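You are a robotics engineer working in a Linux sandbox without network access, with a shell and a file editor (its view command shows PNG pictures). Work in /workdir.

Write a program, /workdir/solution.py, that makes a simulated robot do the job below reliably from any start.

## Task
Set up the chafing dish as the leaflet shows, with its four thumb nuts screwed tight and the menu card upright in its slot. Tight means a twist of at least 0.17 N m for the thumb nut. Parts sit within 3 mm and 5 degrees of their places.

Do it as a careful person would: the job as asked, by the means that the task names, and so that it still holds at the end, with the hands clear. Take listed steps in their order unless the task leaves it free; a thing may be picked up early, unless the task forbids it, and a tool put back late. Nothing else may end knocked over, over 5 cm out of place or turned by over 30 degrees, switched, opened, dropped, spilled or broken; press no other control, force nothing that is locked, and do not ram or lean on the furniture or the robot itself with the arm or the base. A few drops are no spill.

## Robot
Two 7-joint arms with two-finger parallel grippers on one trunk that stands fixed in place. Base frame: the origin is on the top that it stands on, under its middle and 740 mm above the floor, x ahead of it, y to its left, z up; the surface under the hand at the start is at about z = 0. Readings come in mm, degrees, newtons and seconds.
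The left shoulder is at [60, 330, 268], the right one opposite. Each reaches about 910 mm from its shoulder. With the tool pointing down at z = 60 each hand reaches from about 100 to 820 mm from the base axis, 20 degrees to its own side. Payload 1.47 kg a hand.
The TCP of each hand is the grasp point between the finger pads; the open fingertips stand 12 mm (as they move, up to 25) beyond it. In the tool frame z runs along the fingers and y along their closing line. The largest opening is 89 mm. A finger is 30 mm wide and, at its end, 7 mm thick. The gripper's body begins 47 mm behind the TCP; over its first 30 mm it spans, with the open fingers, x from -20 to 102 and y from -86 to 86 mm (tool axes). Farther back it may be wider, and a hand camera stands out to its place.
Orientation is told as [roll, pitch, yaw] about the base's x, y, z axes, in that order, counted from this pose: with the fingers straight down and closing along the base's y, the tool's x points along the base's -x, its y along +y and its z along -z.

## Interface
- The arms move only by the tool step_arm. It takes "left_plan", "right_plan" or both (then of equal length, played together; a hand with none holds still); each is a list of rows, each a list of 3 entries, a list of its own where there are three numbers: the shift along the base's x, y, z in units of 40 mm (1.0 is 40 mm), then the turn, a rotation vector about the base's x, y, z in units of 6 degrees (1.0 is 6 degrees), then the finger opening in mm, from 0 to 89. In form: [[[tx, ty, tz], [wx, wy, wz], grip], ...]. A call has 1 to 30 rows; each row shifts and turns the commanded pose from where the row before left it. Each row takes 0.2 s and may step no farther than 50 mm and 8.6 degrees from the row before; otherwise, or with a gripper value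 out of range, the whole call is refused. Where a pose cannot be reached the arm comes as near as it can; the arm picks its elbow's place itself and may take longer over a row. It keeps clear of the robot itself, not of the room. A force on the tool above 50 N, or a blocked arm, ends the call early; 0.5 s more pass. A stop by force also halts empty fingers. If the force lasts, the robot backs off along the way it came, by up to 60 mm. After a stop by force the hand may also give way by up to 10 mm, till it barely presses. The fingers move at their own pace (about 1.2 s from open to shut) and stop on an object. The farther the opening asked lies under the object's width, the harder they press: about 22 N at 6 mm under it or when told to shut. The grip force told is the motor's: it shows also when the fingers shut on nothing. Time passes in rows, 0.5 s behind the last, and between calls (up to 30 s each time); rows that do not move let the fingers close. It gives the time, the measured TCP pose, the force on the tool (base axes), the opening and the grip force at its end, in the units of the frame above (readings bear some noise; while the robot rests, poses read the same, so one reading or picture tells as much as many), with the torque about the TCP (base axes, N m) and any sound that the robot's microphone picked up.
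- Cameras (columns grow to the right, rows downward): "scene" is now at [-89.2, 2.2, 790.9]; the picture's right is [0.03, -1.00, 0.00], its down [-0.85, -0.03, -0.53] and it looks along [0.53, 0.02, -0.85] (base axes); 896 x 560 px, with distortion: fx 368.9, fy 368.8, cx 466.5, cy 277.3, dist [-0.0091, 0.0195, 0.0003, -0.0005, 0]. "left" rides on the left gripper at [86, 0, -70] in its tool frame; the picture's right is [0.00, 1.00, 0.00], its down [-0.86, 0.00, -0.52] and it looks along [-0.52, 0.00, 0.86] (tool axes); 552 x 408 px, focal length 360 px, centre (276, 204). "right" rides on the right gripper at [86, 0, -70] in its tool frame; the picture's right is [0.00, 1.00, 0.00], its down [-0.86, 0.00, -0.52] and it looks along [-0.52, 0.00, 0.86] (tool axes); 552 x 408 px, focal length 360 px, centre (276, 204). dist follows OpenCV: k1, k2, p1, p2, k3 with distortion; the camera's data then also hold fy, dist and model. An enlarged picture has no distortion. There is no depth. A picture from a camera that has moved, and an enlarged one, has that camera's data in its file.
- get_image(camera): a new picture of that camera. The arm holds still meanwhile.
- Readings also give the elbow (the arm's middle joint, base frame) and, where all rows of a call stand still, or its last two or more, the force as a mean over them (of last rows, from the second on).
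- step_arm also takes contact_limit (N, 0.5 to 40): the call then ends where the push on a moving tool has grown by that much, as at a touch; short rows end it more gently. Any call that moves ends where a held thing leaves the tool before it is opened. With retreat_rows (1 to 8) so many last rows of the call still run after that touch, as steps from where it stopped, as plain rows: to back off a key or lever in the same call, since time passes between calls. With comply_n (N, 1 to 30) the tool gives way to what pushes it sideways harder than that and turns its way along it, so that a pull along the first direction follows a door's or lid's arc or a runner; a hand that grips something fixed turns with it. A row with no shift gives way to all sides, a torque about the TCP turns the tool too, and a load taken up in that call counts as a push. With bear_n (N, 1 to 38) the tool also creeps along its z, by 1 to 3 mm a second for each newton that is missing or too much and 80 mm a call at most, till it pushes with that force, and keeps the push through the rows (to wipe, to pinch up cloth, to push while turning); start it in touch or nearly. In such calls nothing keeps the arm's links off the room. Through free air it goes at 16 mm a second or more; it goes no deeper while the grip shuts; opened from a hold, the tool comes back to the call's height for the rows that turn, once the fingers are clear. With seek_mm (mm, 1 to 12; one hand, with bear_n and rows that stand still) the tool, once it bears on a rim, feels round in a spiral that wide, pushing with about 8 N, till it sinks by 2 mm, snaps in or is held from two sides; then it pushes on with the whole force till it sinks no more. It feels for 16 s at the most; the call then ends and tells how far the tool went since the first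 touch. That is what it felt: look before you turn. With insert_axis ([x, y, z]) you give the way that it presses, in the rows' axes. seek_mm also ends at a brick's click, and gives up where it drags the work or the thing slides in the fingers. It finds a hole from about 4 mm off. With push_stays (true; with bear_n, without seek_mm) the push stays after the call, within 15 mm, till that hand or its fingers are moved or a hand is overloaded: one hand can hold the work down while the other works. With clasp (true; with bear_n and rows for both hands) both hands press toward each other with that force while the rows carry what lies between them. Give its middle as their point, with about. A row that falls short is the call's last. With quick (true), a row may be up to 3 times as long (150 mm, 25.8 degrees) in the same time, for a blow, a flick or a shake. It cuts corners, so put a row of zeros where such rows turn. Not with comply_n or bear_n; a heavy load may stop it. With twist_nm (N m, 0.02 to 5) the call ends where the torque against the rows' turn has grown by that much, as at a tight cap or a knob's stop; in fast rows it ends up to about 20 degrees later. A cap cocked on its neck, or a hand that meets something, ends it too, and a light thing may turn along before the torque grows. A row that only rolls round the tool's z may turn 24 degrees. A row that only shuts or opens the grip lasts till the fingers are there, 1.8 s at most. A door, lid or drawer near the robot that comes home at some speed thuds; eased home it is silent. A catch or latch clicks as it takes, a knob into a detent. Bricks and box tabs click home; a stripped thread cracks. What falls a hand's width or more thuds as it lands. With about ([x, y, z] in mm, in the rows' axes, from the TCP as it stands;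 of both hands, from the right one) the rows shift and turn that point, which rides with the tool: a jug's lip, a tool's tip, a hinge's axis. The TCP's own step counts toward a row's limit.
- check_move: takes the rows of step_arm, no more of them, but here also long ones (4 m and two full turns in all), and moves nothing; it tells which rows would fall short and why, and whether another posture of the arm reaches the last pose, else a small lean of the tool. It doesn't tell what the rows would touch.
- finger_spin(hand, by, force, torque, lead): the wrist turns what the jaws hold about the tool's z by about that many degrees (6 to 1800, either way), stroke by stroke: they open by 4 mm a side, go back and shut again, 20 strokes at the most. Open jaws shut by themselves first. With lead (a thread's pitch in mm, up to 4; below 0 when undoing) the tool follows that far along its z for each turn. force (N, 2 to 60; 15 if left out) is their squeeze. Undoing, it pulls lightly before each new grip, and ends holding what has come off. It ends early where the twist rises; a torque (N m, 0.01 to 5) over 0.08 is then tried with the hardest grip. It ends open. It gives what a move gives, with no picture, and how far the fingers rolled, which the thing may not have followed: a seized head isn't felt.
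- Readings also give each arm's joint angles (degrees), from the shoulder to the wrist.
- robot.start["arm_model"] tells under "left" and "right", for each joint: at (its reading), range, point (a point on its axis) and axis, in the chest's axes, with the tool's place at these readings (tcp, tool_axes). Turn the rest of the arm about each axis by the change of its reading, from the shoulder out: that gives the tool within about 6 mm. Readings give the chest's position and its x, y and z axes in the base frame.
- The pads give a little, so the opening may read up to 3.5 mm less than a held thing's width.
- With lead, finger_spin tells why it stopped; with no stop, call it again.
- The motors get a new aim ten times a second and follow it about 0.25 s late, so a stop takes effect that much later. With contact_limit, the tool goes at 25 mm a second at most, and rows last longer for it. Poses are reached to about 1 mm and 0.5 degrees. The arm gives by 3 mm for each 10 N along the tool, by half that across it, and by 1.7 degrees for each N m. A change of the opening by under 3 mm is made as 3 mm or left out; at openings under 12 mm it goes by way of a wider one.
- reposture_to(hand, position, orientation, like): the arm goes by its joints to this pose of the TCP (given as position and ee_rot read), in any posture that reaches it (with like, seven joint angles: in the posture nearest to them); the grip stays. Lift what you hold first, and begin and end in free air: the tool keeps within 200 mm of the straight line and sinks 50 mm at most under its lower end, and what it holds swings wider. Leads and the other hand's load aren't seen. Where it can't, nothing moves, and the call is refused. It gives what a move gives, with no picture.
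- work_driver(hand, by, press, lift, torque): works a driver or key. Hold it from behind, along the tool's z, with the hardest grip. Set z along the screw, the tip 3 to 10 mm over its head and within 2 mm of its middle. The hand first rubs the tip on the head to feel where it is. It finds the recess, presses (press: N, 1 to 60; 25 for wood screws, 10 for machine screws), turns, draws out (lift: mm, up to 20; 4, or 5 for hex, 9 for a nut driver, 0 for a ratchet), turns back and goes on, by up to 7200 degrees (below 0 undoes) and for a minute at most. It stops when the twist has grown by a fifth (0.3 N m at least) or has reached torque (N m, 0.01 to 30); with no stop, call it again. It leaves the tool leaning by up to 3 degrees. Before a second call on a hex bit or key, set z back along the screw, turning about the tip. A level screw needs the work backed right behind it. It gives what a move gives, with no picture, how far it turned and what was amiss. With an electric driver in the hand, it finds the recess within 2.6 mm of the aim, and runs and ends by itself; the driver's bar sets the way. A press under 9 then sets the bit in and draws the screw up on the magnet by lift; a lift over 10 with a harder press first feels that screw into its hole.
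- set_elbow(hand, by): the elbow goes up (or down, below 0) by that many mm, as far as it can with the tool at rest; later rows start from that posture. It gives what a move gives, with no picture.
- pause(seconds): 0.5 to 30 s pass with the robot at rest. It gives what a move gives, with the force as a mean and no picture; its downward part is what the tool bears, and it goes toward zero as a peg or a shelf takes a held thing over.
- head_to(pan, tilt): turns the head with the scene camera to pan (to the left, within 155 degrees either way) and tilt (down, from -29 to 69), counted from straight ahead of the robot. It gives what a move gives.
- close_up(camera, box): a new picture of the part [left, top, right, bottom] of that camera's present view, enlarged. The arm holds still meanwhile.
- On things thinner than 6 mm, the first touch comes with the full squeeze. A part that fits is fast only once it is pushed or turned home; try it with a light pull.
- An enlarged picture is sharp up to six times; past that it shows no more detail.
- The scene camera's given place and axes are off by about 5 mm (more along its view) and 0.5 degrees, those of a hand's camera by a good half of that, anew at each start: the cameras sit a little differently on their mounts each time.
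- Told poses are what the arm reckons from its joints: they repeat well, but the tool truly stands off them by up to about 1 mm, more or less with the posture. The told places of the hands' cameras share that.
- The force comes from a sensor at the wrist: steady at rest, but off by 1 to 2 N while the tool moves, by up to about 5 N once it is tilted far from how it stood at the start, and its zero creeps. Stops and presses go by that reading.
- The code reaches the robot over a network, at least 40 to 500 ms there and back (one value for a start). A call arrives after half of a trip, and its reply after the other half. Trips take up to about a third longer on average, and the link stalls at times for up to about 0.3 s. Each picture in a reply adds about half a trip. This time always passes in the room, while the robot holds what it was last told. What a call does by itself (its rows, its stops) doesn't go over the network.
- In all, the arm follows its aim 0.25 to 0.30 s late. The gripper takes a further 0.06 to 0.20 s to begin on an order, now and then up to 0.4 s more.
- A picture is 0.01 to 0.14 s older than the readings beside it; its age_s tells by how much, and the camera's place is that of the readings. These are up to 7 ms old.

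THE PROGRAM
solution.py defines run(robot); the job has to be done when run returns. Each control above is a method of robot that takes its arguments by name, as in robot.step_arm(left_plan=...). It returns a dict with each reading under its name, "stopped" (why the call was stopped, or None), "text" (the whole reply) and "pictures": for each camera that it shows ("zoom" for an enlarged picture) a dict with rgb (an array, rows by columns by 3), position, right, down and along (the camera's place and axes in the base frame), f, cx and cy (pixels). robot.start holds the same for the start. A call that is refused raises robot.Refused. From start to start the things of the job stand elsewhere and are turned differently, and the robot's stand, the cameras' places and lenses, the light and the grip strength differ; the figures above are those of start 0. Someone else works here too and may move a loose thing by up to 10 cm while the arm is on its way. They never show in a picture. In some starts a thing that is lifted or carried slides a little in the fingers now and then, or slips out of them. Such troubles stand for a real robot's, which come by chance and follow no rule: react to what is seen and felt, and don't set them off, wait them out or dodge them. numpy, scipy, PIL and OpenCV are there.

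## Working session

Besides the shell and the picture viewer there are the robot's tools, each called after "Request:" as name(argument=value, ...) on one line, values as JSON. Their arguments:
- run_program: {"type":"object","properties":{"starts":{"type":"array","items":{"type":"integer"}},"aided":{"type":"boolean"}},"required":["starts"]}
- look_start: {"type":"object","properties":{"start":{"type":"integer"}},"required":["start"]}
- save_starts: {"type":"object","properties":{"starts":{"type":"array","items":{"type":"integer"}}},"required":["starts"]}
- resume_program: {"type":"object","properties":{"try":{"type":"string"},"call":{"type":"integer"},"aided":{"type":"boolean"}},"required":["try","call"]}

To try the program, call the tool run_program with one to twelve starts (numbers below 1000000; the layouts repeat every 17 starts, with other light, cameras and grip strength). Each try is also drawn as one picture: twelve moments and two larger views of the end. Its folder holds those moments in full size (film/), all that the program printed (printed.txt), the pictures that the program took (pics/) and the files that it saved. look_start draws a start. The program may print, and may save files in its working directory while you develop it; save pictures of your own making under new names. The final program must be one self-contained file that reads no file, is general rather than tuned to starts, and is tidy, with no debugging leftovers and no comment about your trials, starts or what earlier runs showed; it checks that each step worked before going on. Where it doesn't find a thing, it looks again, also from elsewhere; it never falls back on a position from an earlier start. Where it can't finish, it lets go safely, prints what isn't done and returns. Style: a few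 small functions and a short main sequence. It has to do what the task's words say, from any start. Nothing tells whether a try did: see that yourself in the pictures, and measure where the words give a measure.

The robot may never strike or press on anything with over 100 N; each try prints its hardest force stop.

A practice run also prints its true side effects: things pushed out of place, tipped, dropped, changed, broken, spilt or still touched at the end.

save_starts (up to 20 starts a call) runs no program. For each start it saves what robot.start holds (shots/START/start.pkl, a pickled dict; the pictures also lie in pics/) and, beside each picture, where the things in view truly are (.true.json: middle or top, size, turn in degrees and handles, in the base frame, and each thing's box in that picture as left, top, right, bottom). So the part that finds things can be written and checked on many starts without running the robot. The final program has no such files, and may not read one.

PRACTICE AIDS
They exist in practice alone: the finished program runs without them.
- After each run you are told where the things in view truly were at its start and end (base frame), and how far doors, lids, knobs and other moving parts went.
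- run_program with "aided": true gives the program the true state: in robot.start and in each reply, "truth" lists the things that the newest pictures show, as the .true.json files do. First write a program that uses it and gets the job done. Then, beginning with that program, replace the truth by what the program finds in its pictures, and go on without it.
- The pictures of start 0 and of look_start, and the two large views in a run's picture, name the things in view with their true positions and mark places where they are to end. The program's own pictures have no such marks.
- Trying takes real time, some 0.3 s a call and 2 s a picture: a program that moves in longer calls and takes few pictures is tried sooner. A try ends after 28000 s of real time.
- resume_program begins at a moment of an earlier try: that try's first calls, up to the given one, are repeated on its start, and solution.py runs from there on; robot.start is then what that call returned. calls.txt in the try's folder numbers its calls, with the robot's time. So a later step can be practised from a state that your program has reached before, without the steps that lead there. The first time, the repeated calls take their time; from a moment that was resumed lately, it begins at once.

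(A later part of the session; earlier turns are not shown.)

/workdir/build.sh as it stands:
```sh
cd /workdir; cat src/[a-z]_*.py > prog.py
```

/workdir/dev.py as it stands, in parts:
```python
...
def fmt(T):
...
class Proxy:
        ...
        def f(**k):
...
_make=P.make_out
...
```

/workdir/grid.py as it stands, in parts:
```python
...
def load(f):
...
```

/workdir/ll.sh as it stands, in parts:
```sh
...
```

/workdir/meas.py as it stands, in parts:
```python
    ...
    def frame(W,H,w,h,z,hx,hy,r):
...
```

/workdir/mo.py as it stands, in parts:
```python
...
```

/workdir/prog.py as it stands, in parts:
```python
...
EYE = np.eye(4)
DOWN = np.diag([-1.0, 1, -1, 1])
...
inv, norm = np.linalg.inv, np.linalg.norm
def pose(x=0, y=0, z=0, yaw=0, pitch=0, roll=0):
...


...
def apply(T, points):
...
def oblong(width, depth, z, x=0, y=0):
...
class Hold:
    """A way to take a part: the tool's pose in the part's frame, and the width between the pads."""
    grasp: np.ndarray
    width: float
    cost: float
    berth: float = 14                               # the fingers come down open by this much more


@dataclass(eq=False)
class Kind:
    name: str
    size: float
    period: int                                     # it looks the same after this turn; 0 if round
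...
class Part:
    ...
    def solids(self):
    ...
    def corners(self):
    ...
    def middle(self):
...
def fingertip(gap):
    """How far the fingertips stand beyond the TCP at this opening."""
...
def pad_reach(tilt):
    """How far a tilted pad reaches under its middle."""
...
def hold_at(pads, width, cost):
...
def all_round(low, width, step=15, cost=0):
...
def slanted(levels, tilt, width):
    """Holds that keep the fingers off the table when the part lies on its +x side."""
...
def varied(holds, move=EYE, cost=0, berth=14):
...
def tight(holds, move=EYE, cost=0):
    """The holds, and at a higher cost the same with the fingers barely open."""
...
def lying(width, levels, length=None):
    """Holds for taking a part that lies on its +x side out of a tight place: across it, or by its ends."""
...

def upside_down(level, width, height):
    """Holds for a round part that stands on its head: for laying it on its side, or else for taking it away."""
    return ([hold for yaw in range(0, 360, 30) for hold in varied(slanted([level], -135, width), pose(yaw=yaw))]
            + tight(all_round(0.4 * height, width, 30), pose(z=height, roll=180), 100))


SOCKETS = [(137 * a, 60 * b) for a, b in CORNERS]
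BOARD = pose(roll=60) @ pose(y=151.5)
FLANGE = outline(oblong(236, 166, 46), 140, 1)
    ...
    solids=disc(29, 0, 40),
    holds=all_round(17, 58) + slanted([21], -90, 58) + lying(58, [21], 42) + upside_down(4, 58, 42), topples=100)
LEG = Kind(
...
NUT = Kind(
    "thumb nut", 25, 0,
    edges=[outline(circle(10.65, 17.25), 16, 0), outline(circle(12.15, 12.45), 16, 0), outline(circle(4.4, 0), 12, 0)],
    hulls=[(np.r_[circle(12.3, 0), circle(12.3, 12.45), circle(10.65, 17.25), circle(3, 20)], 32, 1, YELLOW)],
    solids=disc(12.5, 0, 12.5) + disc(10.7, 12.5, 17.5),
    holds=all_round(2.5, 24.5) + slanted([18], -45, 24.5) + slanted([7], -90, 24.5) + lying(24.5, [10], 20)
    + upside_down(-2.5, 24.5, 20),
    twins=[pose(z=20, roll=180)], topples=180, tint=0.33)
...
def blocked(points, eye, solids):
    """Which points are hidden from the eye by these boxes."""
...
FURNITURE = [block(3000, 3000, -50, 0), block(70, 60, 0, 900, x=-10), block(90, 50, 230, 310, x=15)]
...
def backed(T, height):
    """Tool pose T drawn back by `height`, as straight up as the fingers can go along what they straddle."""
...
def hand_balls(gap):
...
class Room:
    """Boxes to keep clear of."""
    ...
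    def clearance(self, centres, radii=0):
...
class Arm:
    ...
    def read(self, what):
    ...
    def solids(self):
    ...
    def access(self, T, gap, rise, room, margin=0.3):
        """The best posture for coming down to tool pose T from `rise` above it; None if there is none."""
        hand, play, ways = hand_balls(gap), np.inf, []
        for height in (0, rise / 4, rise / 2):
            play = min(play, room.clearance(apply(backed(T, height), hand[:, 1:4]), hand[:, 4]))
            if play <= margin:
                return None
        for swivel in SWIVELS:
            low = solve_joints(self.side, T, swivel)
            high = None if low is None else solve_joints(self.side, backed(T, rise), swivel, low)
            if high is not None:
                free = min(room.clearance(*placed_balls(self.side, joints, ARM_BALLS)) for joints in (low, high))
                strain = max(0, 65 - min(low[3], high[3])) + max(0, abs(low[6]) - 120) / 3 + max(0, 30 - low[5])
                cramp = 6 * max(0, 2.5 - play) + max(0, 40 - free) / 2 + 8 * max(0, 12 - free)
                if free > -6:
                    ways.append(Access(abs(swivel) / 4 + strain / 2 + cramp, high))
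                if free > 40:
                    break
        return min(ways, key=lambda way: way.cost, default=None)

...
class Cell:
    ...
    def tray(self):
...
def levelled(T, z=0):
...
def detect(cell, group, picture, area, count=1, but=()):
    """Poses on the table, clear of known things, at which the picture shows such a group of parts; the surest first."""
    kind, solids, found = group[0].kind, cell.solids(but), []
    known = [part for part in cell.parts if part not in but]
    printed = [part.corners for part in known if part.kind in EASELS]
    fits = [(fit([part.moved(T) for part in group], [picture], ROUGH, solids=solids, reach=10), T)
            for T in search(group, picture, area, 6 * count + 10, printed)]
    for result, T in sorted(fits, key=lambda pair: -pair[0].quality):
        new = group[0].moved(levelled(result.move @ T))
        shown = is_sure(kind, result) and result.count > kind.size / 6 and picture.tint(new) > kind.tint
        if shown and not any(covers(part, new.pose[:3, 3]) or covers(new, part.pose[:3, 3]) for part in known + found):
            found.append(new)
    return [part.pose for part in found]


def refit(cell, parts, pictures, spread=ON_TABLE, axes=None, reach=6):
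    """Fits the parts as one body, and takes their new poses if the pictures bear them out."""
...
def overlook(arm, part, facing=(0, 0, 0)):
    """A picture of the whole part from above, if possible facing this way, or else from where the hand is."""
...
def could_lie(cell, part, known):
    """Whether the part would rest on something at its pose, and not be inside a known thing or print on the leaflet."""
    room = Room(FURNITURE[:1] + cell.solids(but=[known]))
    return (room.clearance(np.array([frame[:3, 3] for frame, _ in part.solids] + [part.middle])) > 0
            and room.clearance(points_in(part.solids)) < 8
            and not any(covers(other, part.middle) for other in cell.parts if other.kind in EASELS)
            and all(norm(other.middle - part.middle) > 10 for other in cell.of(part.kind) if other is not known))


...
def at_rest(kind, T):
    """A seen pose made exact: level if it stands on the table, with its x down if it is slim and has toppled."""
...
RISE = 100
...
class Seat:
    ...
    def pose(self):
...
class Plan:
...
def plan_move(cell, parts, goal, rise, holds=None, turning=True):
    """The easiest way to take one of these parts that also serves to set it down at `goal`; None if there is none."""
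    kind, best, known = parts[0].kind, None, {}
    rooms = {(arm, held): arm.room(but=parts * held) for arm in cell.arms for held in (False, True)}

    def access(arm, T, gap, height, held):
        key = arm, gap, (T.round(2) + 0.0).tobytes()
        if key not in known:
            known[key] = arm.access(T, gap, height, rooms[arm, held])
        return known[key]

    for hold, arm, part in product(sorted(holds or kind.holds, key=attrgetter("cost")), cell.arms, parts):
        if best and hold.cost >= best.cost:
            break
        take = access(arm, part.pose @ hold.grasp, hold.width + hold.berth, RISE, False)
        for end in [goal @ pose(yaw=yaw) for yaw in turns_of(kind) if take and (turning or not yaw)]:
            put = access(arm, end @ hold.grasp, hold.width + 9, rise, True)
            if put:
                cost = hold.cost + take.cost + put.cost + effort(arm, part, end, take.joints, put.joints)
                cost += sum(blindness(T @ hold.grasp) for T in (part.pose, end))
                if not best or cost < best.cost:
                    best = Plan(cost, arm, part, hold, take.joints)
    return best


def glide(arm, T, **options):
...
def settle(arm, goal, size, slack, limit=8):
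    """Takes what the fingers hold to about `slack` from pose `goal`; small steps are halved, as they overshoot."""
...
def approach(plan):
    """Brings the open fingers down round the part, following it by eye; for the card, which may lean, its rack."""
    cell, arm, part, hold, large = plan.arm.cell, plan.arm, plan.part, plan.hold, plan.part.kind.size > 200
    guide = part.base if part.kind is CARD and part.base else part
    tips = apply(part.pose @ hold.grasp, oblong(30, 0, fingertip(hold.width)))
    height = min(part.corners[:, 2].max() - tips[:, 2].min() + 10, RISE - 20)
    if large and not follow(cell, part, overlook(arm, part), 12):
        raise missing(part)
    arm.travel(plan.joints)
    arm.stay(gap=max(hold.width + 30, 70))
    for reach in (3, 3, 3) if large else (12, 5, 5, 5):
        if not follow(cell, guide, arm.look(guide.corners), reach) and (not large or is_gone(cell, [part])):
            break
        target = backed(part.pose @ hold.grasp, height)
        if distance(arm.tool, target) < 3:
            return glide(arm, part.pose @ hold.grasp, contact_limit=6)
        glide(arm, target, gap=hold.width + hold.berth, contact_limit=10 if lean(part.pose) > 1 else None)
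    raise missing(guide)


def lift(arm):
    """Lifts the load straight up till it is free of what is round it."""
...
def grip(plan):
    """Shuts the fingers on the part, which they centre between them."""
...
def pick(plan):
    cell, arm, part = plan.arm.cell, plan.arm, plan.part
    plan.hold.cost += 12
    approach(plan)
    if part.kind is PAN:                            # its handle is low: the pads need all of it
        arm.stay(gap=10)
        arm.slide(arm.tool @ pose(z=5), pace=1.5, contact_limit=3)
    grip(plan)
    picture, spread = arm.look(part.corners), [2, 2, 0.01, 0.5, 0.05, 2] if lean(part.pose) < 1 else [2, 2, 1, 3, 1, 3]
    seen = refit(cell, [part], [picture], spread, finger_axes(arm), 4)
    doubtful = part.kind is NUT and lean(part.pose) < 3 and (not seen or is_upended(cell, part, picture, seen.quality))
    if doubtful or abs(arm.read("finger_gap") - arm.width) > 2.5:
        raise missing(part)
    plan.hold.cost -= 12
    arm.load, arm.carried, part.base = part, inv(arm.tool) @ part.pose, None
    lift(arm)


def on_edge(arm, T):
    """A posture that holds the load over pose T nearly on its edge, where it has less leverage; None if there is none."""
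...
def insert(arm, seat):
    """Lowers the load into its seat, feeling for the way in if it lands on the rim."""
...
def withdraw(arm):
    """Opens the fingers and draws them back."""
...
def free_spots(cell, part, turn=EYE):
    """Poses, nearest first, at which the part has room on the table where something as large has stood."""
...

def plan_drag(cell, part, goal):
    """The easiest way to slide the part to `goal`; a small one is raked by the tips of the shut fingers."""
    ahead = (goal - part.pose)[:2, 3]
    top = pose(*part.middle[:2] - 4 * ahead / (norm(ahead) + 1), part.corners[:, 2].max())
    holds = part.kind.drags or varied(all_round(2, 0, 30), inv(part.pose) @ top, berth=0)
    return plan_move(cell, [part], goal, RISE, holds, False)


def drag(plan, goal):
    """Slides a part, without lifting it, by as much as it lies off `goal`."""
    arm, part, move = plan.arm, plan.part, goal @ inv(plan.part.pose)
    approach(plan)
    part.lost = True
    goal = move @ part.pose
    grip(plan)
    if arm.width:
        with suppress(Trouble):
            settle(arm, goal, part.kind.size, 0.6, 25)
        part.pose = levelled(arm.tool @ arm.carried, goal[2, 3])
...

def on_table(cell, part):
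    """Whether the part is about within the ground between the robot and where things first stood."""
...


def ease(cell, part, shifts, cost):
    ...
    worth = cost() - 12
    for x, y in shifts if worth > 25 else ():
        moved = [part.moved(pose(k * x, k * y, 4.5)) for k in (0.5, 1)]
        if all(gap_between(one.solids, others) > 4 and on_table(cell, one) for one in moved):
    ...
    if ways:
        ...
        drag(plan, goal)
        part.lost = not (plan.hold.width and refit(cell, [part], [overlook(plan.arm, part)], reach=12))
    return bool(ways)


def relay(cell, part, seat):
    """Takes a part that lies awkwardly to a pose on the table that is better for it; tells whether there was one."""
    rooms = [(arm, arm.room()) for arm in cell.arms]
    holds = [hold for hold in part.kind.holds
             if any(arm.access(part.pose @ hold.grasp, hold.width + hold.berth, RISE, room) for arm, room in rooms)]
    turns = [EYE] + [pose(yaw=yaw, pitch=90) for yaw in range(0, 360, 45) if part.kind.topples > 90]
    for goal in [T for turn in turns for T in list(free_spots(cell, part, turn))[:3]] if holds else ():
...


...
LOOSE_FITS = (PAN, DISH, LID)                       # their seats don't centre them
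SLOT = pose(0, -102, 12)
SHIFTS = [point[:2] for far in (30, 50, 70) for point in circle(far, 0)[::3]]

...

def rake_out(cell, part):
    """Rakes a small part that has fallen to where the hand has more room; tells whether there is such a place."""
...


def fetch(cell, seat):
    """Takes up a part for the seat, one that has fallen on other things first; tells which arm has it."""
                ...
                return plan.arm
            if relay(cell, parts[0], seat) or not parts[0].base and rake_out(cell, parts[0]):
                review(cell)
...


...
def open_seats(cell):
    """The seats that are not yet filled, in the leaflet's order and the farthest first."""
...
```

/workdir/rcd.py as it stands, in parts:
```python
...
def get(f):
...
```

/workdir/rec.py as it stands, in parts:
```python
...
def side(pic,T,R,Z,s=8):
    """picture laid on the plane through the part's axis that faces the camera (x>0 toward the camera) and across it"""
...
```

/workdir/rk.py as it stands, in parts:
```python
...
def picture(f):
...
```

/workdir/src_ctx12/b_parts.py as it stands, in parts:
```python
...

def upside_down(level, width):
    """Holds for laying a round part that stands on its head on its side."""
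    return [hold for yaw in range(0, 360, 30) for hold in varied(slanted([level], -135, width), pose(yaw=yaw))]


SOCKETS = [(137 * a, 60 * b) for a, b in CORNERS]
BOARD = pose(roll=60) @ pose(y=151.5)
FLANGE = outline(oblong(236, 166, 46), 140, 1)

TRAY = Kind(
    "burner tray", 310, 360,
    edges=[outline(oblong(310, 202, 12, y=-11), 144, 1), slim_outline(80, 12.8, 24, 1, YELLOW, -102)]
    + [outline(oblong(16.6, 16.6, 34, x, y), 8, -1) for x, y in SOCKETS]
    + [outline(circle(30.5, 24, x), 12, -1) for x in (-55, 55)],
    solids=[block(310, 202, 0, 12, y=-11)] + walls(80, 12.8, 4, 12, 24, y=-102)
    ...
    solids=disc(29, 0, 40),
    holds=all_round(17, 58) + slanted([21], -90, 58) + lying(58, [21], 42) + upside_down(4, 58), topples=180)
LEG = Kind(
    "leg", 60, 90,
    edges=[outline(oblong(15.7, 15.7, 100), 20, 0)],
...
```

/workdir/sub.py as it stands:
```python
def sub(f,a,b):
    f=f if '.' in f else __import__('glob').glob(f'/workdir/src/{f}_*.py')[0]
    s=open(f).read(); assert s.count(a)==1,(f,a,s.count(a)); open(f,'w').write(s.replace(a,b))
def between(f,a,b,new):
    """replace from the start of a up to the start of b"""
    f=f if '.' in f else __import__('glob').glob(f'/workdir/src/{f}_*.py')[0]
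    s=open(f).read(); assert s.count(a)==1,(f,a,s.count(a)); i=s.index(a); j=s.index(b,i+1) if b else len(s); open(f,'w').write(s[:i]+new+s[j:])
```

View /workdir/v/a.png

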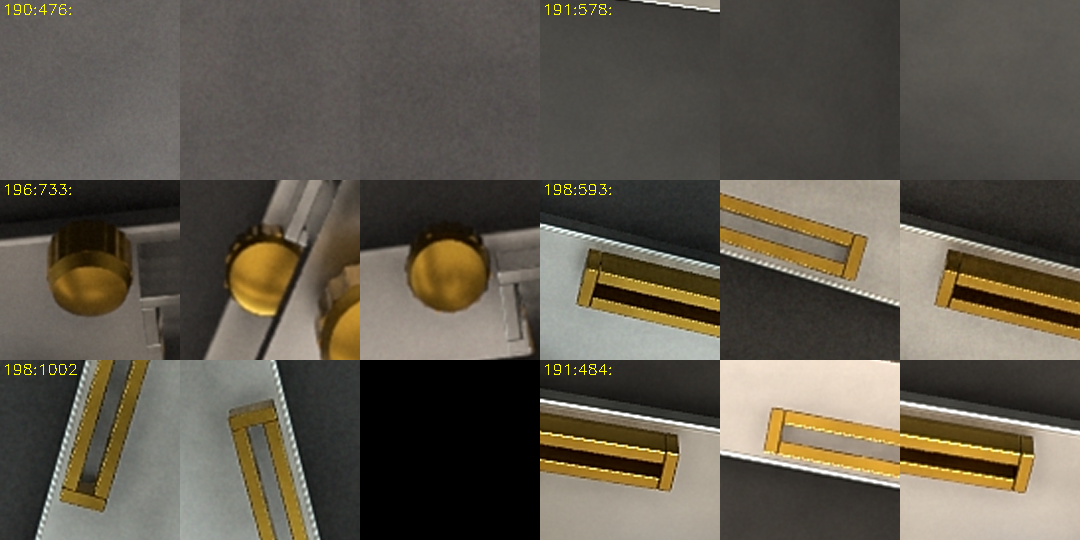

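```bash
cd /workdir; ls -d runs/*_start15 runs/*_start32 runs/*_start117 shots/15 shots/32 2>/dev/null
```

```text
--
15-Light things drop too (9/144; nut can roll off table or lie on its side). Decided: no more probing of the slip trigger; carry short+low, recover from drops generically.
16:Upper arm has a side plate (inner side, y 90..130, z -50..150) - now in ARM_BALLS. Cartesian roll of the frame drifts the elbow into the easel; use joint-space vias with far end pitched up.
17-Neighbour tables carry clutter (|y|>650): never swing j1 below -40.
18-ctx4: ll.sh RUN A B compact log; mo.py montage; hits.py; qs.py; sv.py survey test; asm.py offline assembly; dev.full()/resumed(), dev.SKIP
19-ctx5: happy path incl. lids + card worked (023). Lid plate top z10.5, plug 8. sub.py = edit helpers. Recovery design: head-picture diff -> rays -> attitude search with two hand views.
runs/005_start15
runs/005_start32
runs/008_start15
runs/029_start117
runs/033_start15
runs/037_start15
runs/038_start15
shots/15
```

Request:
look_start(start=15)

```text
time: 0.0
left_position: [371.3, 126.2, 302.9]
left_ee_rot: [0.0, -0.1, -0.1]
left_force: [0.0, 0.0, 0.0]
left_wrist_torque: [0.0, 0.0, 0.0]
left_finger_gap: 88.9
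left_finger_force: 0.1
left_joint angles: [43.3, -21.1, -8.5, 125.4, -3.2, 75.5, -143.9]
left_elbow: [24.0, 375.0, 560.0]
right_position: [416.5, -201.3, 313.3]
right_ee_rot: [0.0, 0.0, 0.0]
right_force: [0.0, 0.0, 0.0]
right_wrist_torque: [0.0, 0.0, 0.0]
right_finger_gap: 88.9
right_finger_force: 0.0
right_joint angles: [65.4, -25.5, -37.0, 122.0, -15.3, 79.2, -145.9]
right_elbow: [52.1, -423.1, 551.0]
chest position: [-0.0, 0.1, 267.9]
chest axes: [[1.0, 0.0, 0.0], [0.0, 1.0, 0.0], [0.0, 0.0, 1.0]]
head pan, tilt: [-1.9, 59.9]
pictures: runs/041_start15/pics/000_scene.png, runs/041_start15/pics/000_right.png, runs/041_start15/pics/000_left.png
```

View /workdir/runs/041_start15/pics/000_scene.png

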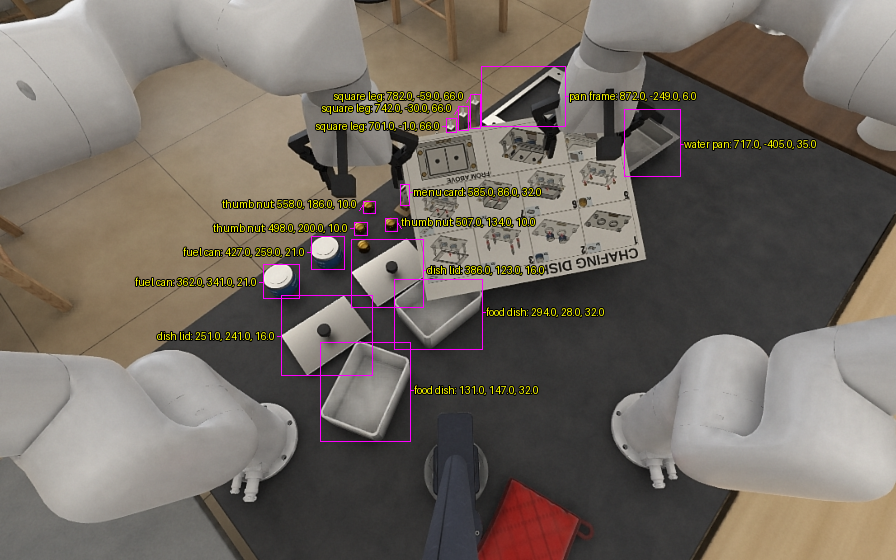

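```bash
cd /workdir && ls runs/037_start15 runs/037_start15/pics runs/038_start15 runs/038_start15/pics | head -60; cat runs/038_start15/printed.txt | cut -c1-300 | head; cat runs/033_start15/printed.txt | head
```

```text
runs/037_start15:
pics

runs/037_start15/pics:
000_left.json
000_left.png
000_right.json
000_right.png
000_scene.json
000_scene.png

runs/038_start15:
pics

runs/038_start15/pics:
000_left.json
000_left.png
000_right.json
000_right.png
000_scene.json
000_scene.png
cat: runs/033_start15/printed.txt: No such file or directory
```

```bash
cd /workdir && rm -rf src_ctx13 && cp -r src src_ctx13 && export OMP_NUM_THREADS=1; cat mc.py | head -40; (time python mc2.py 60 'thumb nut') 2>&1 | cut -c1-1200 | head -3; cat > /tmp/e.py <<'E'
from sub import *
sub('b','''    berth: float = 14                               # the fingers come down open by this much more
''','''    berth: float = 14                               # the fingers come down open by this much more
    entry: float = 0                                # the hand goes in and out by this much along its fingers

    @property
    def outside(self):
        return self.grasp @ pose(z=-self.entry)
''')
sub('b',''' + slanted([7], -90, 24.5) + lying(24.5, [10], 20)
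    + upside_down(-2.5, 24.5, 20),''',''' + slanted([7], -90, 24.5) + upside_down(-2.5, 24.5),''')
between('b','def upside_down','SOCKETS =','''def upside_down(level, width):
    """Holds for laying a round part that stands on its head on its side."""
    return [hold for yaw in range(0, 360, 30) for hold in varied(slanted([level], -135, width), pose(yaw=yaw))]


def scooping(nut):
    """Holds for taking a nut, however it lies, out of a tight place; the flatter ones reach in under the frame."""
    floor = inv(nut.pose) @ pose(*nut.middle[:2], max(0, nut.corners[:, 2].min()))
    return [replace(hold_at(floor @ pose(yaw=yaw) @ pose(off, 0, 3 + pad_reach(tilt), 0, tilt), 22,
                            100 + 0.8 * abs(tilt) + 4 * abs(off)), entry=abs(tilt))
            for yaw, tilt, off in product(range(0, 360, 15), range(-48, 73, 12), (0, -7, 7))]


''')
sub('b',''' + lying(58, [21], 42) + upside_down(4, 58, 42), topples=100)''',''' + lying(58, [21], 42) + upside_down(4, 58)
    + tight(all_round(17, 58, 30), pose(z=42, roll=180), 100),
    topples=100)''')
sub('g','take = access(arm, part.pose @ hold.grasp,','take = access(arm, part.pose @ hold.outside,')
sub('g','''    tips = apply(part.pose @ hold.grasp, oblong(30, 0, fingertip(hold.width)))
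    height = min(part.corners[:, 2].max() - tips[:, 2].min() + 10, RISE - 20)
''','''    tips = apply(part.pose @ hold.outside, oblong(30, 0, fingertip(hold.width)))
    height = np.clip(part.corners[:, 2].max() - tips[:, 2].min() + 10, 0, RISE - 20)
''')
sub('g','target = backed(part.pose @ hold.grasp, height)','target = backed(part.pose @ hold.outside, height)')
sub('g','''    if doubtful or abs(arm.read("finger_gap") - arm.width) > 2.5:
''','''    if doubtful or abs(arm.read("finger_gap") - arm.width) > (6 if part.kind is NUT else 2.5):
''')
sub('g','''part.pose, None
    lift(arm)
''','''part.pose, None
    if plan.hold.entry:
        glide(arm, arm.tool @ pose(z=-plan.hold.entry), contact_limit=15)
    lift(arm)
''')
between('g','''    holds = [hold for hold in part.kind.holds
''','    turns = [EYE]','''    holds = [hold for hold in part.kind.holds + (scooping(part) if part.kind is NUT else [])
             if any(arm.access(part.pose @ hold.grasp, hold.width + hold.berth, 0, room) for arm, room in rooms)]
''')
sub('e','for height in (0, rise / 4, rise / 2):','for height in np.unique(np.linspace(0, rise, 5)):')
sub('g','pose(k * x, k * y, 4.5)) for k in (0.5, 1)]','pose(k * x, k * y, 4.5 if part.kind.drags else 7)) for k in (0.5, 1)]')
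sub('f','''    """Whether the part would rest on something at its pose, and not be inside a known thing or print on the leaflet."""
    room = Room(FURNITURE[:1] + cell.solids(but=[known]))
''','''    """Whether the part would rest on something at its pose, and isn't a known thing, the brass slot or mere print."""
    room = Room(FURNITURE[:1] + cell.solids(but=[known]))
    if part.kind is NUT and (abs(apply(inv(cell.tray.pose @ SLOT), part.middle)) < [46, 9, 40]).all():
        return False
''')
sub('h','SLOT = pose(0, -102, 12)\n','')
sub('b','BOARD = pose','SLOT = pose(0, -102, 12)\nBOARD = pose')
sub('f','''        if shown and not any(''','''        shown &= kind is not NUT or not blocked(new.middle[None], picture.pose[:3, 3], solids)[0]
        if shown and not any(''')
E
PYTHONPATH=. python /tmp/e.py; sh build.sh; (time python mc2.py 60 'thumb nut') 2>&1 | cut -c1-1200 | head -3
```

```text
"""Monte Carlo: can a fallen small part be taken?"""
import dev,lay,sys,time
import prog as P
from prog import *
def sample(cell,part,seats,rng):
    kind=part.kind; room=Room(FURNITURE[1:]+cell.solids(but=[part])); a=part.middle[:2]; b=seats[rng.integers(len(seats))].pose[:2,3]
    while True:
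        p=a+(b-a)*rng.random()+rng.normal(0,15,2); tilt=90 if kind is LEG else rng.choice([0,90,180],p=[.3,.55,.15]); yaw=rng.uniform(0,360)
        q=Part(kind,pose(*p,0,yaw,tilt)@pose(*-kind.box[0])); q.pose=shifted(q.pose,z=-q.corners[:,2].min()+12*covers(cell.tray,np.r_[p,0])+2*(tilt==180)+.4*(tilt==90))
        free=lambda q:room.clearance(points_in(q.solids)+[0,0,.5])>.2
        if free(q): break
    if tilt==90 and kind is not LEG:
        for _ in range(int(rng.exponential(50))):
            n=q.moved(pose(*q.pose[:3,1]))
            if not free(n) or covers(cell.tray,n.middle)!=covers(cell.tray,q.middle): break
            q=n
    part.pose,part.base=q.pose,None; return part
def can(cell,part,holds):
    rooms=[(arm,arm.room(but=[part])) for arm in cell.arms]
    return any(arm.access(part.pose@h.grasp,h.width+(part.kind.berth if h.width else 0),RISE,room) for h in holds for arm,room in rooms)
def case(n,name):
    rng=np.random.default_rng(n); cell=lay.load([0,1,3,4,5,6,7,8,9,10,11,12,13,16][n%14]); kind=dev.KINDS[name]
    seats=sorted(lay.build(cell,kind),key=lambda s:-norm(s.pose[:2,3])); k=rng.integers(len(seats)); parts=list(rng.permutation(cell.of(kind)))
    for p,s in zip(parts[1:],seats[:k]): p.pose,p.base=s.pose,s.base
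    for p in parts[1+k:]: cell.parts.remove(p); cell.parts.append(Part(Kind('x',1,0,[],kind.solids),p.pose))
    return cell,sample(cell,parts[0],seats[k:k+1],rng),seats[k:]
def one(a):
    cell,part,seats=case(*a); kind=part.kind; r=[can(cell,part,kind.holds)]
    up=inv(part.pose)@pose(*part.middle[:2],part.corners[:,2].min(),heading(part.pose[:3,2]))
    top=np.ptp(part.corners[:,2]); more=lambda hs:[Hold(up@h.grasp,h.width,0) for h in hs]
    r.append(r[-1] or kind is not LEG and 60<lean(part.pose)<120 and can(cell,part,more(both_ways(0,0,2,90,20 if kind is NUT else 42))))
    b=kind.berth; kind.berth=7; r.append(r[-1] or can(cell,part,kind.holds)); kind.berth=b
    r.append(r[-1] or can(cell,part,more(all_round(top,0,30))))
    r.append(r[-1] or can(cell,part,more([hold_at(pose(0,0,top+pad_reach(t),y,t),0,0) for t in(-60,60,-70,70) for y in range(0,360,15)])))
    return r,apply(inv(cell.tray.pose),part.middle).round().astype(int).tolist(),round(lean(part.pose))
if __name__=='__main__':
    from multiprocessing import Pool
    for name in sys.argv[2:]:
        R=Pool(2).map(one,[(n,name) for n in range(int(sys.argv[1]))])
        print(name,'holds/+ends/+narrow/+rake/+flat rake',np.mean([r[0] for r in R],0),[(n,sum(r[0]),*r[1:]) for n,r in enumerate(R) if not r[0][0]][:24])
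thumb nut [((False, ''), 24), ((True, ''), 18), ((True, 'relay'), 8), ((True, 'rake relay'), 4), ((False, 'rake'), 3), ((True, 'rake'), 3)] time 18 [(1, [-72, -92, 21], 0), (4, [155, -22, 24], 90), (6, [70, -44, 24], 90), (13, [134, 11, 21], 0), (15, [-69, 61, 24], 90), (20, [131, 24, 21], 0), (21, [78, -91, 24], 90), (23, [-28, -87, 24], 90), (24, [54, -58, 24], 90), (28, [195, -2, 12], 90), (29, [22, 68, 24], 90), (32, [155, -94, 24], 90), (33, [187, -6, 12], 90), (34, [-98, -85, 23], 180), (35, [-154, -83, 21], 0), (36, [60, -69, 24], 90), (37, [-106, -52, 21], 0), (38, [-100, -88, 24], 90), (39, [150, -19, 21], 0), (42, [-49, -46, 24], 90), (47, [-56, -56, 23], 180), (49, [-46, -78, 21], 0), (50, [130, 24, 21], 0), (53, [127, -26, 21], 0), (54, [3, -103, 23], 180), (55, [183, 12, 12], 90), (59, [135, -3, 21], 0)]

real	1m35.087s
thumb nut [((True, 'relay'), 30), ((True, ''), 15), ((False, ''), 13), ((True, 'rake relay'), 1), ((False, 'rake'), 1)] time 87 [(1, [-72, -92, 21], 0), (4, [155, -22, 24], 90), (6, [70, -44, 24], 90), (13, [134, 11, 21], 0), (20, [131, 24, 21], 0), (28, [195, -2, 12], 90), (35, [-154, -83, 21], 0), (37, [-106, -52, 21], 0), (46, [209, -212, 11], 180), (47, [-56, -56, 23], 180), (50, [130, 24, 21], 0), (53, [127, -26, 21], 0), (54, [3, -103, 23], 180), (55, [183, 12, 12], 90)]

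real	3m36.399s
```

```bash
cd /workdir && export OMP_NUM_THREADS=1; cat > /tmp/e.py <<'E'
from sub import *
between('g','def plan_drag','def on_table','''def plan_drag(cell, part, goal):
    return plan_move(cell, [part], goal, RISE, part.kind.drags, False)


def drag(plan, goal):
    """Slides a part, without lifting it, by as much as it lies off `goal`."""
    arm, part, move = plan.arm, plan.part, goal @ inv(plan.part.pose)
    approach(plan)
    part.lost = True
    goal = move @ part.pose
    grip(plan)
    with suppress(Trouble):
        settle(arm, goal, part.kind.size, 0.6, 25)
    part.pose = levelled(arm.tool @ arm.carried, goal[2, 3])
    withdraw(arm)


''')
sub('g','4.5 if part.kind.drags else 7','4.5')
sub('g','part.lost = not (plan.hold.width and refit(cell, [part], [overlook(plan.arm, part)], reach=12))','part.lost = not refit(cell, [part], [overlook(plan.arm, part)], reach=12)')
between('h','def rake_out','def fetch','')
sub('h',' or not parts[0].base and rake_out(cell, parts[0])','')
E
PYTHONPATH=. python /tmp/e.py; sh build.sh; cat > /tmp/a.py <<'E'
import sys,time; sys.path.insert(0,'/workdir')
import warnings; warnings.simplefilter('ignore')
from rcd import *
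dev.log=lambda *a:None
def one(a):
    r,n=a
    cell=dev.load(None,f'040_start{r}/s/failed.pkl'); f=[f for f in sorted(glob.glob(f'runs/040_start{r}/o/*_make.pkl')) if int(f[-13:-9])<=n][-1]
    parts,others,pics,d=get(f); cell.parts=parts+others; nut=parts[0]
    cell.look=lambda p:pics[0]; P.hand_views=lambda *a:pics[1:]
    m=dev._make(cell,nut,d['a'][0])
    if not m: return r,n,None
    nut.pose=at_rest(NUT,m[1]); out=[]; t=time.time()
    P.pick=lambda plan:out.append((plan.arm.name,round(plan.cost),dev.fmt(nut.pose@plan.hold.grasp@DOWN),plan.hold.entry)); P.set_down=lambda arm,g:out.append(dev.fmt(g[0]))
    seat=next(s for s in open_seats(cell) if s.kind is NUT)
    return r,n,round(m[0],2),P.relay(cell,nut,seat),out,round(time.time()-t)
from multiprocessing import Pool
for x in Pool(2).map(one,[(188,536),(191,402),(193,344),(196,733),(198,1045),(198,977),(190,529),(198,593),(191,484)],1): print(x)
E
python /tmp/a.py; for r in 188 191 193 196 198; do grep -n "SAVED" runs/040_start$r/log.txt | tr '\n' ' '; echo; done
```

```text
(188, 536, np.float64(0.94), False, [], 1)
(191, 402, np.float64(1.18), False, [], 21)
(193, 344, np.float64(1.18), False, [], 11)
(196, 733, np.float64(0.79), False, [], 1)
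(198, 1045, np.float64(1.21), False, [], 12)
(198, 977, np.float64(1.2), False, [], 8)
(190, 529, np.float64(0.96), False, [], 2)
(198, 593, None)
(191, 484, None)
113:== SAVED ready at call 49 179:== SAVED can at call 77 356:== SAVED leg at call 166 667:== SAVED frame at call 323 756:== SAVED nut at call 368 1446:== SAVED failed at call 661 
109:== SAVED ready at call 47 166:== SAVED can at call 71 334:== SAVED leg at call 155 591:== SAVED frame at call 285 805:== SAVED nut at call 370 1555:== SAVED failed at call 722 1899:== SAVED failed at call 878 
107:== SAVED ready at call 46 112:== SAVED can at call 47 230:== SAVED leg at call 106 471:== SAVED frame at call 228 672:== SAVED nut at call 315 1627:== SAVED failed at call 728 
107:== SAVED ready at call 46 112:== SAVED can at call 47 284:== SAVED leg at call 133 593:== SAVED frame at call 289 753:== SAVED nut at call 358 1854:== SAVED failed at call 874 
107:== SAVED ready at call 46 112:== SAVED can at call 47 223:== SAVED leg at call 103 874:== SAVED frame at call 434 1165:== SAVED nut at call 559 2114:== SAVED failed at call 1007 2423:== SAVED failed at call 1132 
```

```bash
cd /workdir && export OMP_NUM_THREADS=1; cat > /tmp/b.py <<'E'
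import sys,time; sys.path.insert(0,'/workdir')
import warnings; warnings.simplefilter('ignore')
from rcd import *
import fake
dev.log=lambda *a:None
def prep(r,n):
    cell=dev.load(None,f'040_start{r}/s/nut.pkl'); f=[f for f in sorted(glob.glob(f'runs/040_start{r}/o/*_make.pkl')) if int(f[-13:-9])<=n][-1]
    parts,others,pics,d=get(f); cell.parts=parts+others; nut=parts[0]
    cell.look=lambda p:pics[0]; P.hand_views=lambda *a:pics[1:]
    m=dev._make(cell,nut,d['a'][0]); nut.pose=at_rest(NUT,m[1]); return cell,nut
def one(a):
    cell,nut=prep(*a); out=[]
    H=scooping(nut); hb=hand_balls(36)
    for arm in cell.arms:
        room=arm.room(but=[nut]); A=[h for h in H if room.clearance(apply(nut.pose@h.grasp,hb[:,1:4]),hb[:,4])>.3]
        B=[h for h in A if arm.access(nut.pose@h.grasp,36,0,room)]; room=arm.room()
        C=[h for h in B if arm.access(nut.pose@h.grasp,36,0,room)]
        D=[h for h in C if arm.access(nut.pose@h.outside,36,RISE,room)]
        out.append([len(x) for x in (A,B,C,D)])
    return a,apply(inv(cell.tray.pose),nut.middle).round(),out,[T[:2,3].round() for T in free_spots(cell,nut)][:3]
if __name__=='__main__':
  from multiprocessing import Pool
  for x in Pool(2).map(one,[(188,536),(191,402),(193,344),(196,733),(198,1045),(198,977),(190,529)],1): print(x)
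E
python /tmp/b.py
```

```text
((188, 536), array([125., -85.,  25.]), [[13, 0, 0, 0], [13, 0, 0, 0]], [array([712., 319.]), array([762., 309.]), array([687., 420.])])
((191, 402), array([183., -45.,  13.]), [[17, 17, 17, 16], [17, 16, 16, 15]], [array([449., 175.]), array([427., 255.]), array([338., 367.])])
((193, 344), array([-117.,  -91.,   24.]), [[64, 11, 11, 7], [64, 0, 0, 0]], [array([ 867., -260.]), array([488., 153.]), array([422., 267.])])
((196, 733), array([-147.,   34.,   21.]), [[0, 0, 0, 0], [0, 0, 0, 0]], [array([ 887., -270.]), array([487., 141.]), array([527., 189.])])
((198, 1045), array([-104., -137.,   12.]), [[36, 0, 0, 0], [36, 5, 5, 5]], [array([ 881., -309.]), array([494., 164.]), array([530., 199.])])
((198, 977), array([ -56., -147.,   14.]), [[11, 1, 1, 0], [11, 3, 3, 3]], [array([494., 164.]), array([530., 199.]), array([ 881., -309.])])
((190, 529), array([-116.,  -10.,   24.]), [[13, 13, 13, 1], [13, 13, 13, 1]], [array([ 855., -266.]), array([499., 163.]), array([551., 194.])])
```

```bash
cd /workdir && export OMP_NUM_THREADS=1; cat > /tmp/a.py <<'E'
from b import *
def one(a):
    cell,nut=prep(*a); out=[]; t=time.time()
    P.pick=lambda plan:out.append((plan.arm.name,round(plan.cost),dev.fmt(nut.pose@plan.hold.grasp@DOWN),plan.hold.entry)); P.set_down=lambda arm,g:out.append(dev.fmt(g[0]))
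    seat=next(s for s in open_seats(cell) if s.kind is NUT); L=[]
    dev.log=lambda *a:L.append(a[0][3])
    return a,P.relay(cell,nut,seat),out,round(time.time()-t),''.join(L),seat.pose[:3,3].round()
from multiprocessing import Pool
for x in Pool(2).map(one,[(191,402),(193,344),(198,1045),(198,977),(190,529)],1): print(x)
E
PYTHONPATH=/tmp python /tmp/a.py
```

```text
Traceback (most recent call last):
  File "/tmp/a.py", line 1, in <module>
    from b import *
  File "/tmp/b.py", line 3, in <module>
    from rcd import *
  File "/workdir/rcd.py", line 1, in <module>
    import dev,glob,pickle,sys,cv2
  File "/workdir/dev.py", line 3, in <module>
    import numpy as np, cv2
ModuleNotFoundError: No module named 'cv2'
```

```bash
cd /workdir && export OMP_NUM_THREADS=1; python /tmp/a.py
```

```text
((191, 402), False, [], 22, 'NNNPNPNPNPNPNPNPNPNPNPNPNPNPNPNPNPNPNPNPNPNPNPNPNPN', array([ 669., -168.,  124.]))
((193, 344), False, [], 11, 'NNNNPNPNNPNPNNPNPNNPNPNNPNPNNPNPNNNPNNNPN', array([ 669., -159.,  124.]))
((198, 1045), False, [], 13, 'NNNNPNPNNPNPNNPNPNNPNPNNPNPNNPNPNNPNPNNPNPN', array([480.,  34., 124.]))
((198, 977), False, [], 9, 'NNNPNPNNPNPNNPNPNNPNPNNPNNNPNNNPNPNNPNPNN', array([480.,  34., 124.]))
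((190, 529), False, [], 2, 'NNNNNNNNNNNNNNNNNNNNNNNNNNN', array([ 537., -294.,  124.]))
```

```bash
cd /workdir && export OMP_NUM_THREADS=1; sed -i 's/; L=\[\]/; L=[]; seat=Seat(NUT,seat.base,seat.local@pose(z=6),3,2.2)/' /tmp/a.py; python /tmp/a.py
```

```text
((191, 402), True, [('left', 141, '(416.6 35.9 32.6|-0.0 36.0 90.0)', 36), '(440.3 175.2 11.9|90.1 90.0 91.4)'], 3, 'NNNPP', array([ 669., -168.,  130.]))
((193, 344), True, [('left', 196, '(678.1 -108.7 42.5|-0.0 48.0 90.0)', 48), '(478.9 152.8 11.9|79.1 90.0 77.5)'], 2, 'NNNNPP', array([ 669., -159.,  130.]))
((198, 1045), True, [('right', 227, '(701.6 -88.1 28.5|0.0 0.0 -120.0)', 0), '(484.9 163.8 11.9|65.0 90.0 65.0)'], 2, 'NNNNPP', array([480.,  34., 130.]))
((198, 977), True, [('right', 217, '(669.5 -50.0 29.3|0.0 0.0 -150.0)', 0), '(484.9 163.8 11.9|65.0 90.0 65.0)'], 2, 'NNNPP', array([480.,  34., 130.]))
((190, 529), False, [], 2, 'NNNNNNNNNNNNNNNNNNNNNNNNNNN', array([ 537., -294.,  130.]))
```

```bash
cd /workdir && W=175 sh ll.sh 040_start198 1045 1060 | grep -v "^#[0-9]* rep"; W=175 sh ll.sh 040_start198 899 908 | grep -v "^#[0-9]* rep"; N=3 H=300 python mo.py 040_start198 904 906 1048 1050 1062 1064
```

```text
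#1045 l=1x[0 0 0 0 0 0] g70  -> t1941.7 [441.1 523.5 370.2] [0.1 1.7 -162.8] F [0.6 -0.5 0.4] gap 70.0 0.0
== MAKE thumb nut [708. -89. 9.] 2 q1.21 [701.6 -88.1 12.5] lean90 truth ((669.0 -163.0 140.0) 121.0 0)
== NO PLAN thumb nut (392.9 -48.3 130.0|0.0 0.0 133.4) 0.4
== NO PLAN thumb nut (881.0 -309.4 0.0|0.0 0.0 130.9) 0.0
== NO PLAN thumb nut (493.7 163.8 0.0|0.0 -0.0 0.0) 0.0
== NO PLAN thumb nut (529.6 198.9 0.0|0.0 -0.0 -0.9) 0.0
== NO PLAN thumb nut (886.8 -316.0 11.9|-130.9 90.0 0.0) 0.0
== NO PLAN thumb nut (484.9 163.8 11.9|65.0 90.0 65.0) 0.0
== PLAN thumb nut right 249 (-15.0 0.0 10.0|-90.0 0.0 90.0) [ 21. 51. 0. 58. -0. 71. -25.] 0.1
== PLAN thumb nut left 87 (-17.0 0.0 25.0|0.0 -45.0 0.0) [ 1. 56. 20. 54. -4. 115. -162.] 1.0
#1048 r=1x[0 0 0 0 0 0] g70  -> t1953.0 [700.9 -87.3 127.5] [0.1 0.2 -134.2] F [0.9 0.3 -0.1] gap 70.0 0.0
#1049 pic right
 fit thumb nut 1 OK q0.86 n69 (708.7 -93.8 12.5|180.0 89.9 -43.5) d [0.78 0.34 0. ] [0. 0. 0.65] err[ 33.3 75.2 -127.5] yaw0.5 tilt0
#1050 r=4x[ 0.4 0.4 -68.1 -0.1 0.1 0.7] g34 contact_limit=10  -> t1957.2 [700.4 -86.4 59.8] [0.1 0.1 -133.7] F [1.3 0.4 0.1] gap 34.0 0.0
#1051 pic right
 fit thumb nut 1 OK q0.87 n60 (707.9 -94.2 12.5|-180.0 89.9 -44.3) d [-0.75 -0.33 0. ] [ 0. 0. -0.78] err[ 32.6 74.9 -127.5] yaw-0.3 tilt0
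#1052 r=2x[ 0.3 -0.8 -32.4 -0.1 0.1 -0.6] g34 contact_limit=6  -> t1959.7 [701.7 -86.7 43.7] [0.1 0.0 -133.7] F [0.7 0.4 0.6] gap 34.0 0.0 STOP2 touch; the commanded pose now 
== PRINT Trying again: the right hand was stopped: STOP2 touch; the commanded pose now lies on the row's line as far along as the tool got
#1053 r=1x[0 0 0 0 0 0] g43  -> t1961.1 [701.7 -86.7 43.8] [0.1 0.1 -133.7] F [0.9 0.4 0.1] gap 42.8 0.1
#1054 r=4x[-0. 0. 25. 0. 0. 0.] g43  -> t1962.7 [701.0 -86.8 68.8] [0.1 0.1 -133.7] F [0.9 0.3 -0.6] gap 42.8 0.1
#1055 r=4x[ 0. 0. 75. 0. 0. 0.] g50  -> t1964.3 [701.1 -86.9 143.8] [0.3 -0.3 -133.7] F [1.0 0.1 -0.3] gap 49.9 0.1
#1057 r=1x[0 0 0 0 0 0] g70  -> t1968.0 [441.5 -522.7 370.4] [-0.4 1.5 162.8] F [0.8 0.3 0.1] gap 70.0 0.1
#1058 pic scene
#1059 pic scene
 fit thumb nut 1 OK q0.78 n33 (710.9 -93.3 12.5|-180.0 89.9 -44.7) d [2.97 0.84 0. ] [ 0. 0. -0.41] err[ 35.7 75.8 -127.5] yaw0.3 tilt0
== NO PLAN thumb nut (392.9 -48.3 130.0|0.0 0.0 133.4) 0.4
== NO PLAN thumb nut (881.0 -309.4 0.0|0.0 0.0 130.9) 0.0
== NO PLAN thumb nut (493.7 163.8 0.0|0.0 -0.0 0.0) 0.0
== NO PLAN thumb nut (529.6 198.9 0.0|0.0 -0.0 -0.9) 0.0
== NO PLAN thumb nut (886.8 -316.0 11.9|-130.9 90.0 0.0) 0.0
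== NO PLAN thumb nut (484.9 163.8 11.9|65.0 90.0 65.0) 0.0
== PLAN thumb nut right 275 (-15.0 0.0 10.0|-90.0 0.0 90.0) [ 21. 52. 0. 57. -0. 72. -24.] 0.1
== PLAN thumb nut left 87 (-17.0 0.0 25.0|0.0 -45.0 0.0) [ 1. 56. 20. 54. -4. 115. -162.] 1.0
#899 l=1x[0 0 0 0 0 0] g70  -> t1694.2 [441.9 523.7 369.9] [0.1 1.5 -162.7] F [0.0 -0.5 0.4] gap 70.0 0.0
#900 pic scene
== NO PLAN thumb nut (480.1 34.1 130.0|0.0 0.0 133.4) 0.3
== NO PLAN thumb nut (591.6 49.6 26.2|180.0 51.2 -38.2) 0.1
== PLAN thumb nut right 18 (0.0 0.0 27.4|0.0 0.0 -135.0) [ 25. 47. 0. 65. 0. 68. -20.] 0.1
#903 r=1x[0 0 0 0 0 0] g70  -> t1700.0 [669.7 -47.0 127.6] [-0.1 0.1 -135.0] F [0.7 0.2 0.1] gap 70.3 0.0
#904 pic right
 fit thumb nut 1 OK q0.63 n56 (673.6 -43.7 0.0|0.0 0.0 -0.0) d [3.44 3.39 0. ] [0. 0. 0.] err[ 4.6 119.3 -131.2] yaw-0.0 tilt0
#905 r=4x[ 3.9 3.3 -75.2 -0.1 0. -0. ] g38  -> t1702.2 [674.4 -43.8 52.8] [-0.1 0.1 -135.0] F [1.3 0.1 -0.1] gap 38.4 0.0
#906 pic right
 fit thumb nut 1 OK q0.77 n45 (672.1 -44.7 -0.0|0.0 -0.0 -0.0) d [-1.49 -0.93 -0. ] [0. 0. 0.] err[ 3.1 118.3 -131.3] yaw-0.0 tilt0
#907 r=2x[ -2.3 -0.9 -25.4 -0.1 -0. -0. ] g38 contact_limit=6  -> t1704.1 [674.5 -43.6 49.4] [0.5 0.1 -135.1] F [0.8 0.0 0.2] gap 38.4 0.0 STOP2 touch; the commanded pose now 
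== PRINT Trying again: the right hand was stopped: STOP2 touch; the commanded pose now lies on the row's line as far along as the tool got
#908 r=1x[0 0 0 0 0 0] g47  -> t1705.3 [674.2 -44.3 49.7] [0.1 -0.3 -135.1] F [0.8 0.0 -0.2] gap 47.5 0.0[ WARN:0@0.015] global loadsave.cpp:275 findDecoder imread_('/workdir/runs/040_start198/o/1048.jpg'): can't open/read file: check file path/integrity
Traceback (most recent call last):
  File "/workdir/mo.py", line 7, in <module>
    im=cv2.resize(im,(im.shape[1]*h//im.shape[0],h),interpolation=cv2.INTER_AREA); cv2.putText(im,a,(4,16),0,.6,(0,255,255),2); ims.append(im)
                      ^^^^^^^^
AttributeError: 'NoneType' object has no attribute 'shape'
```

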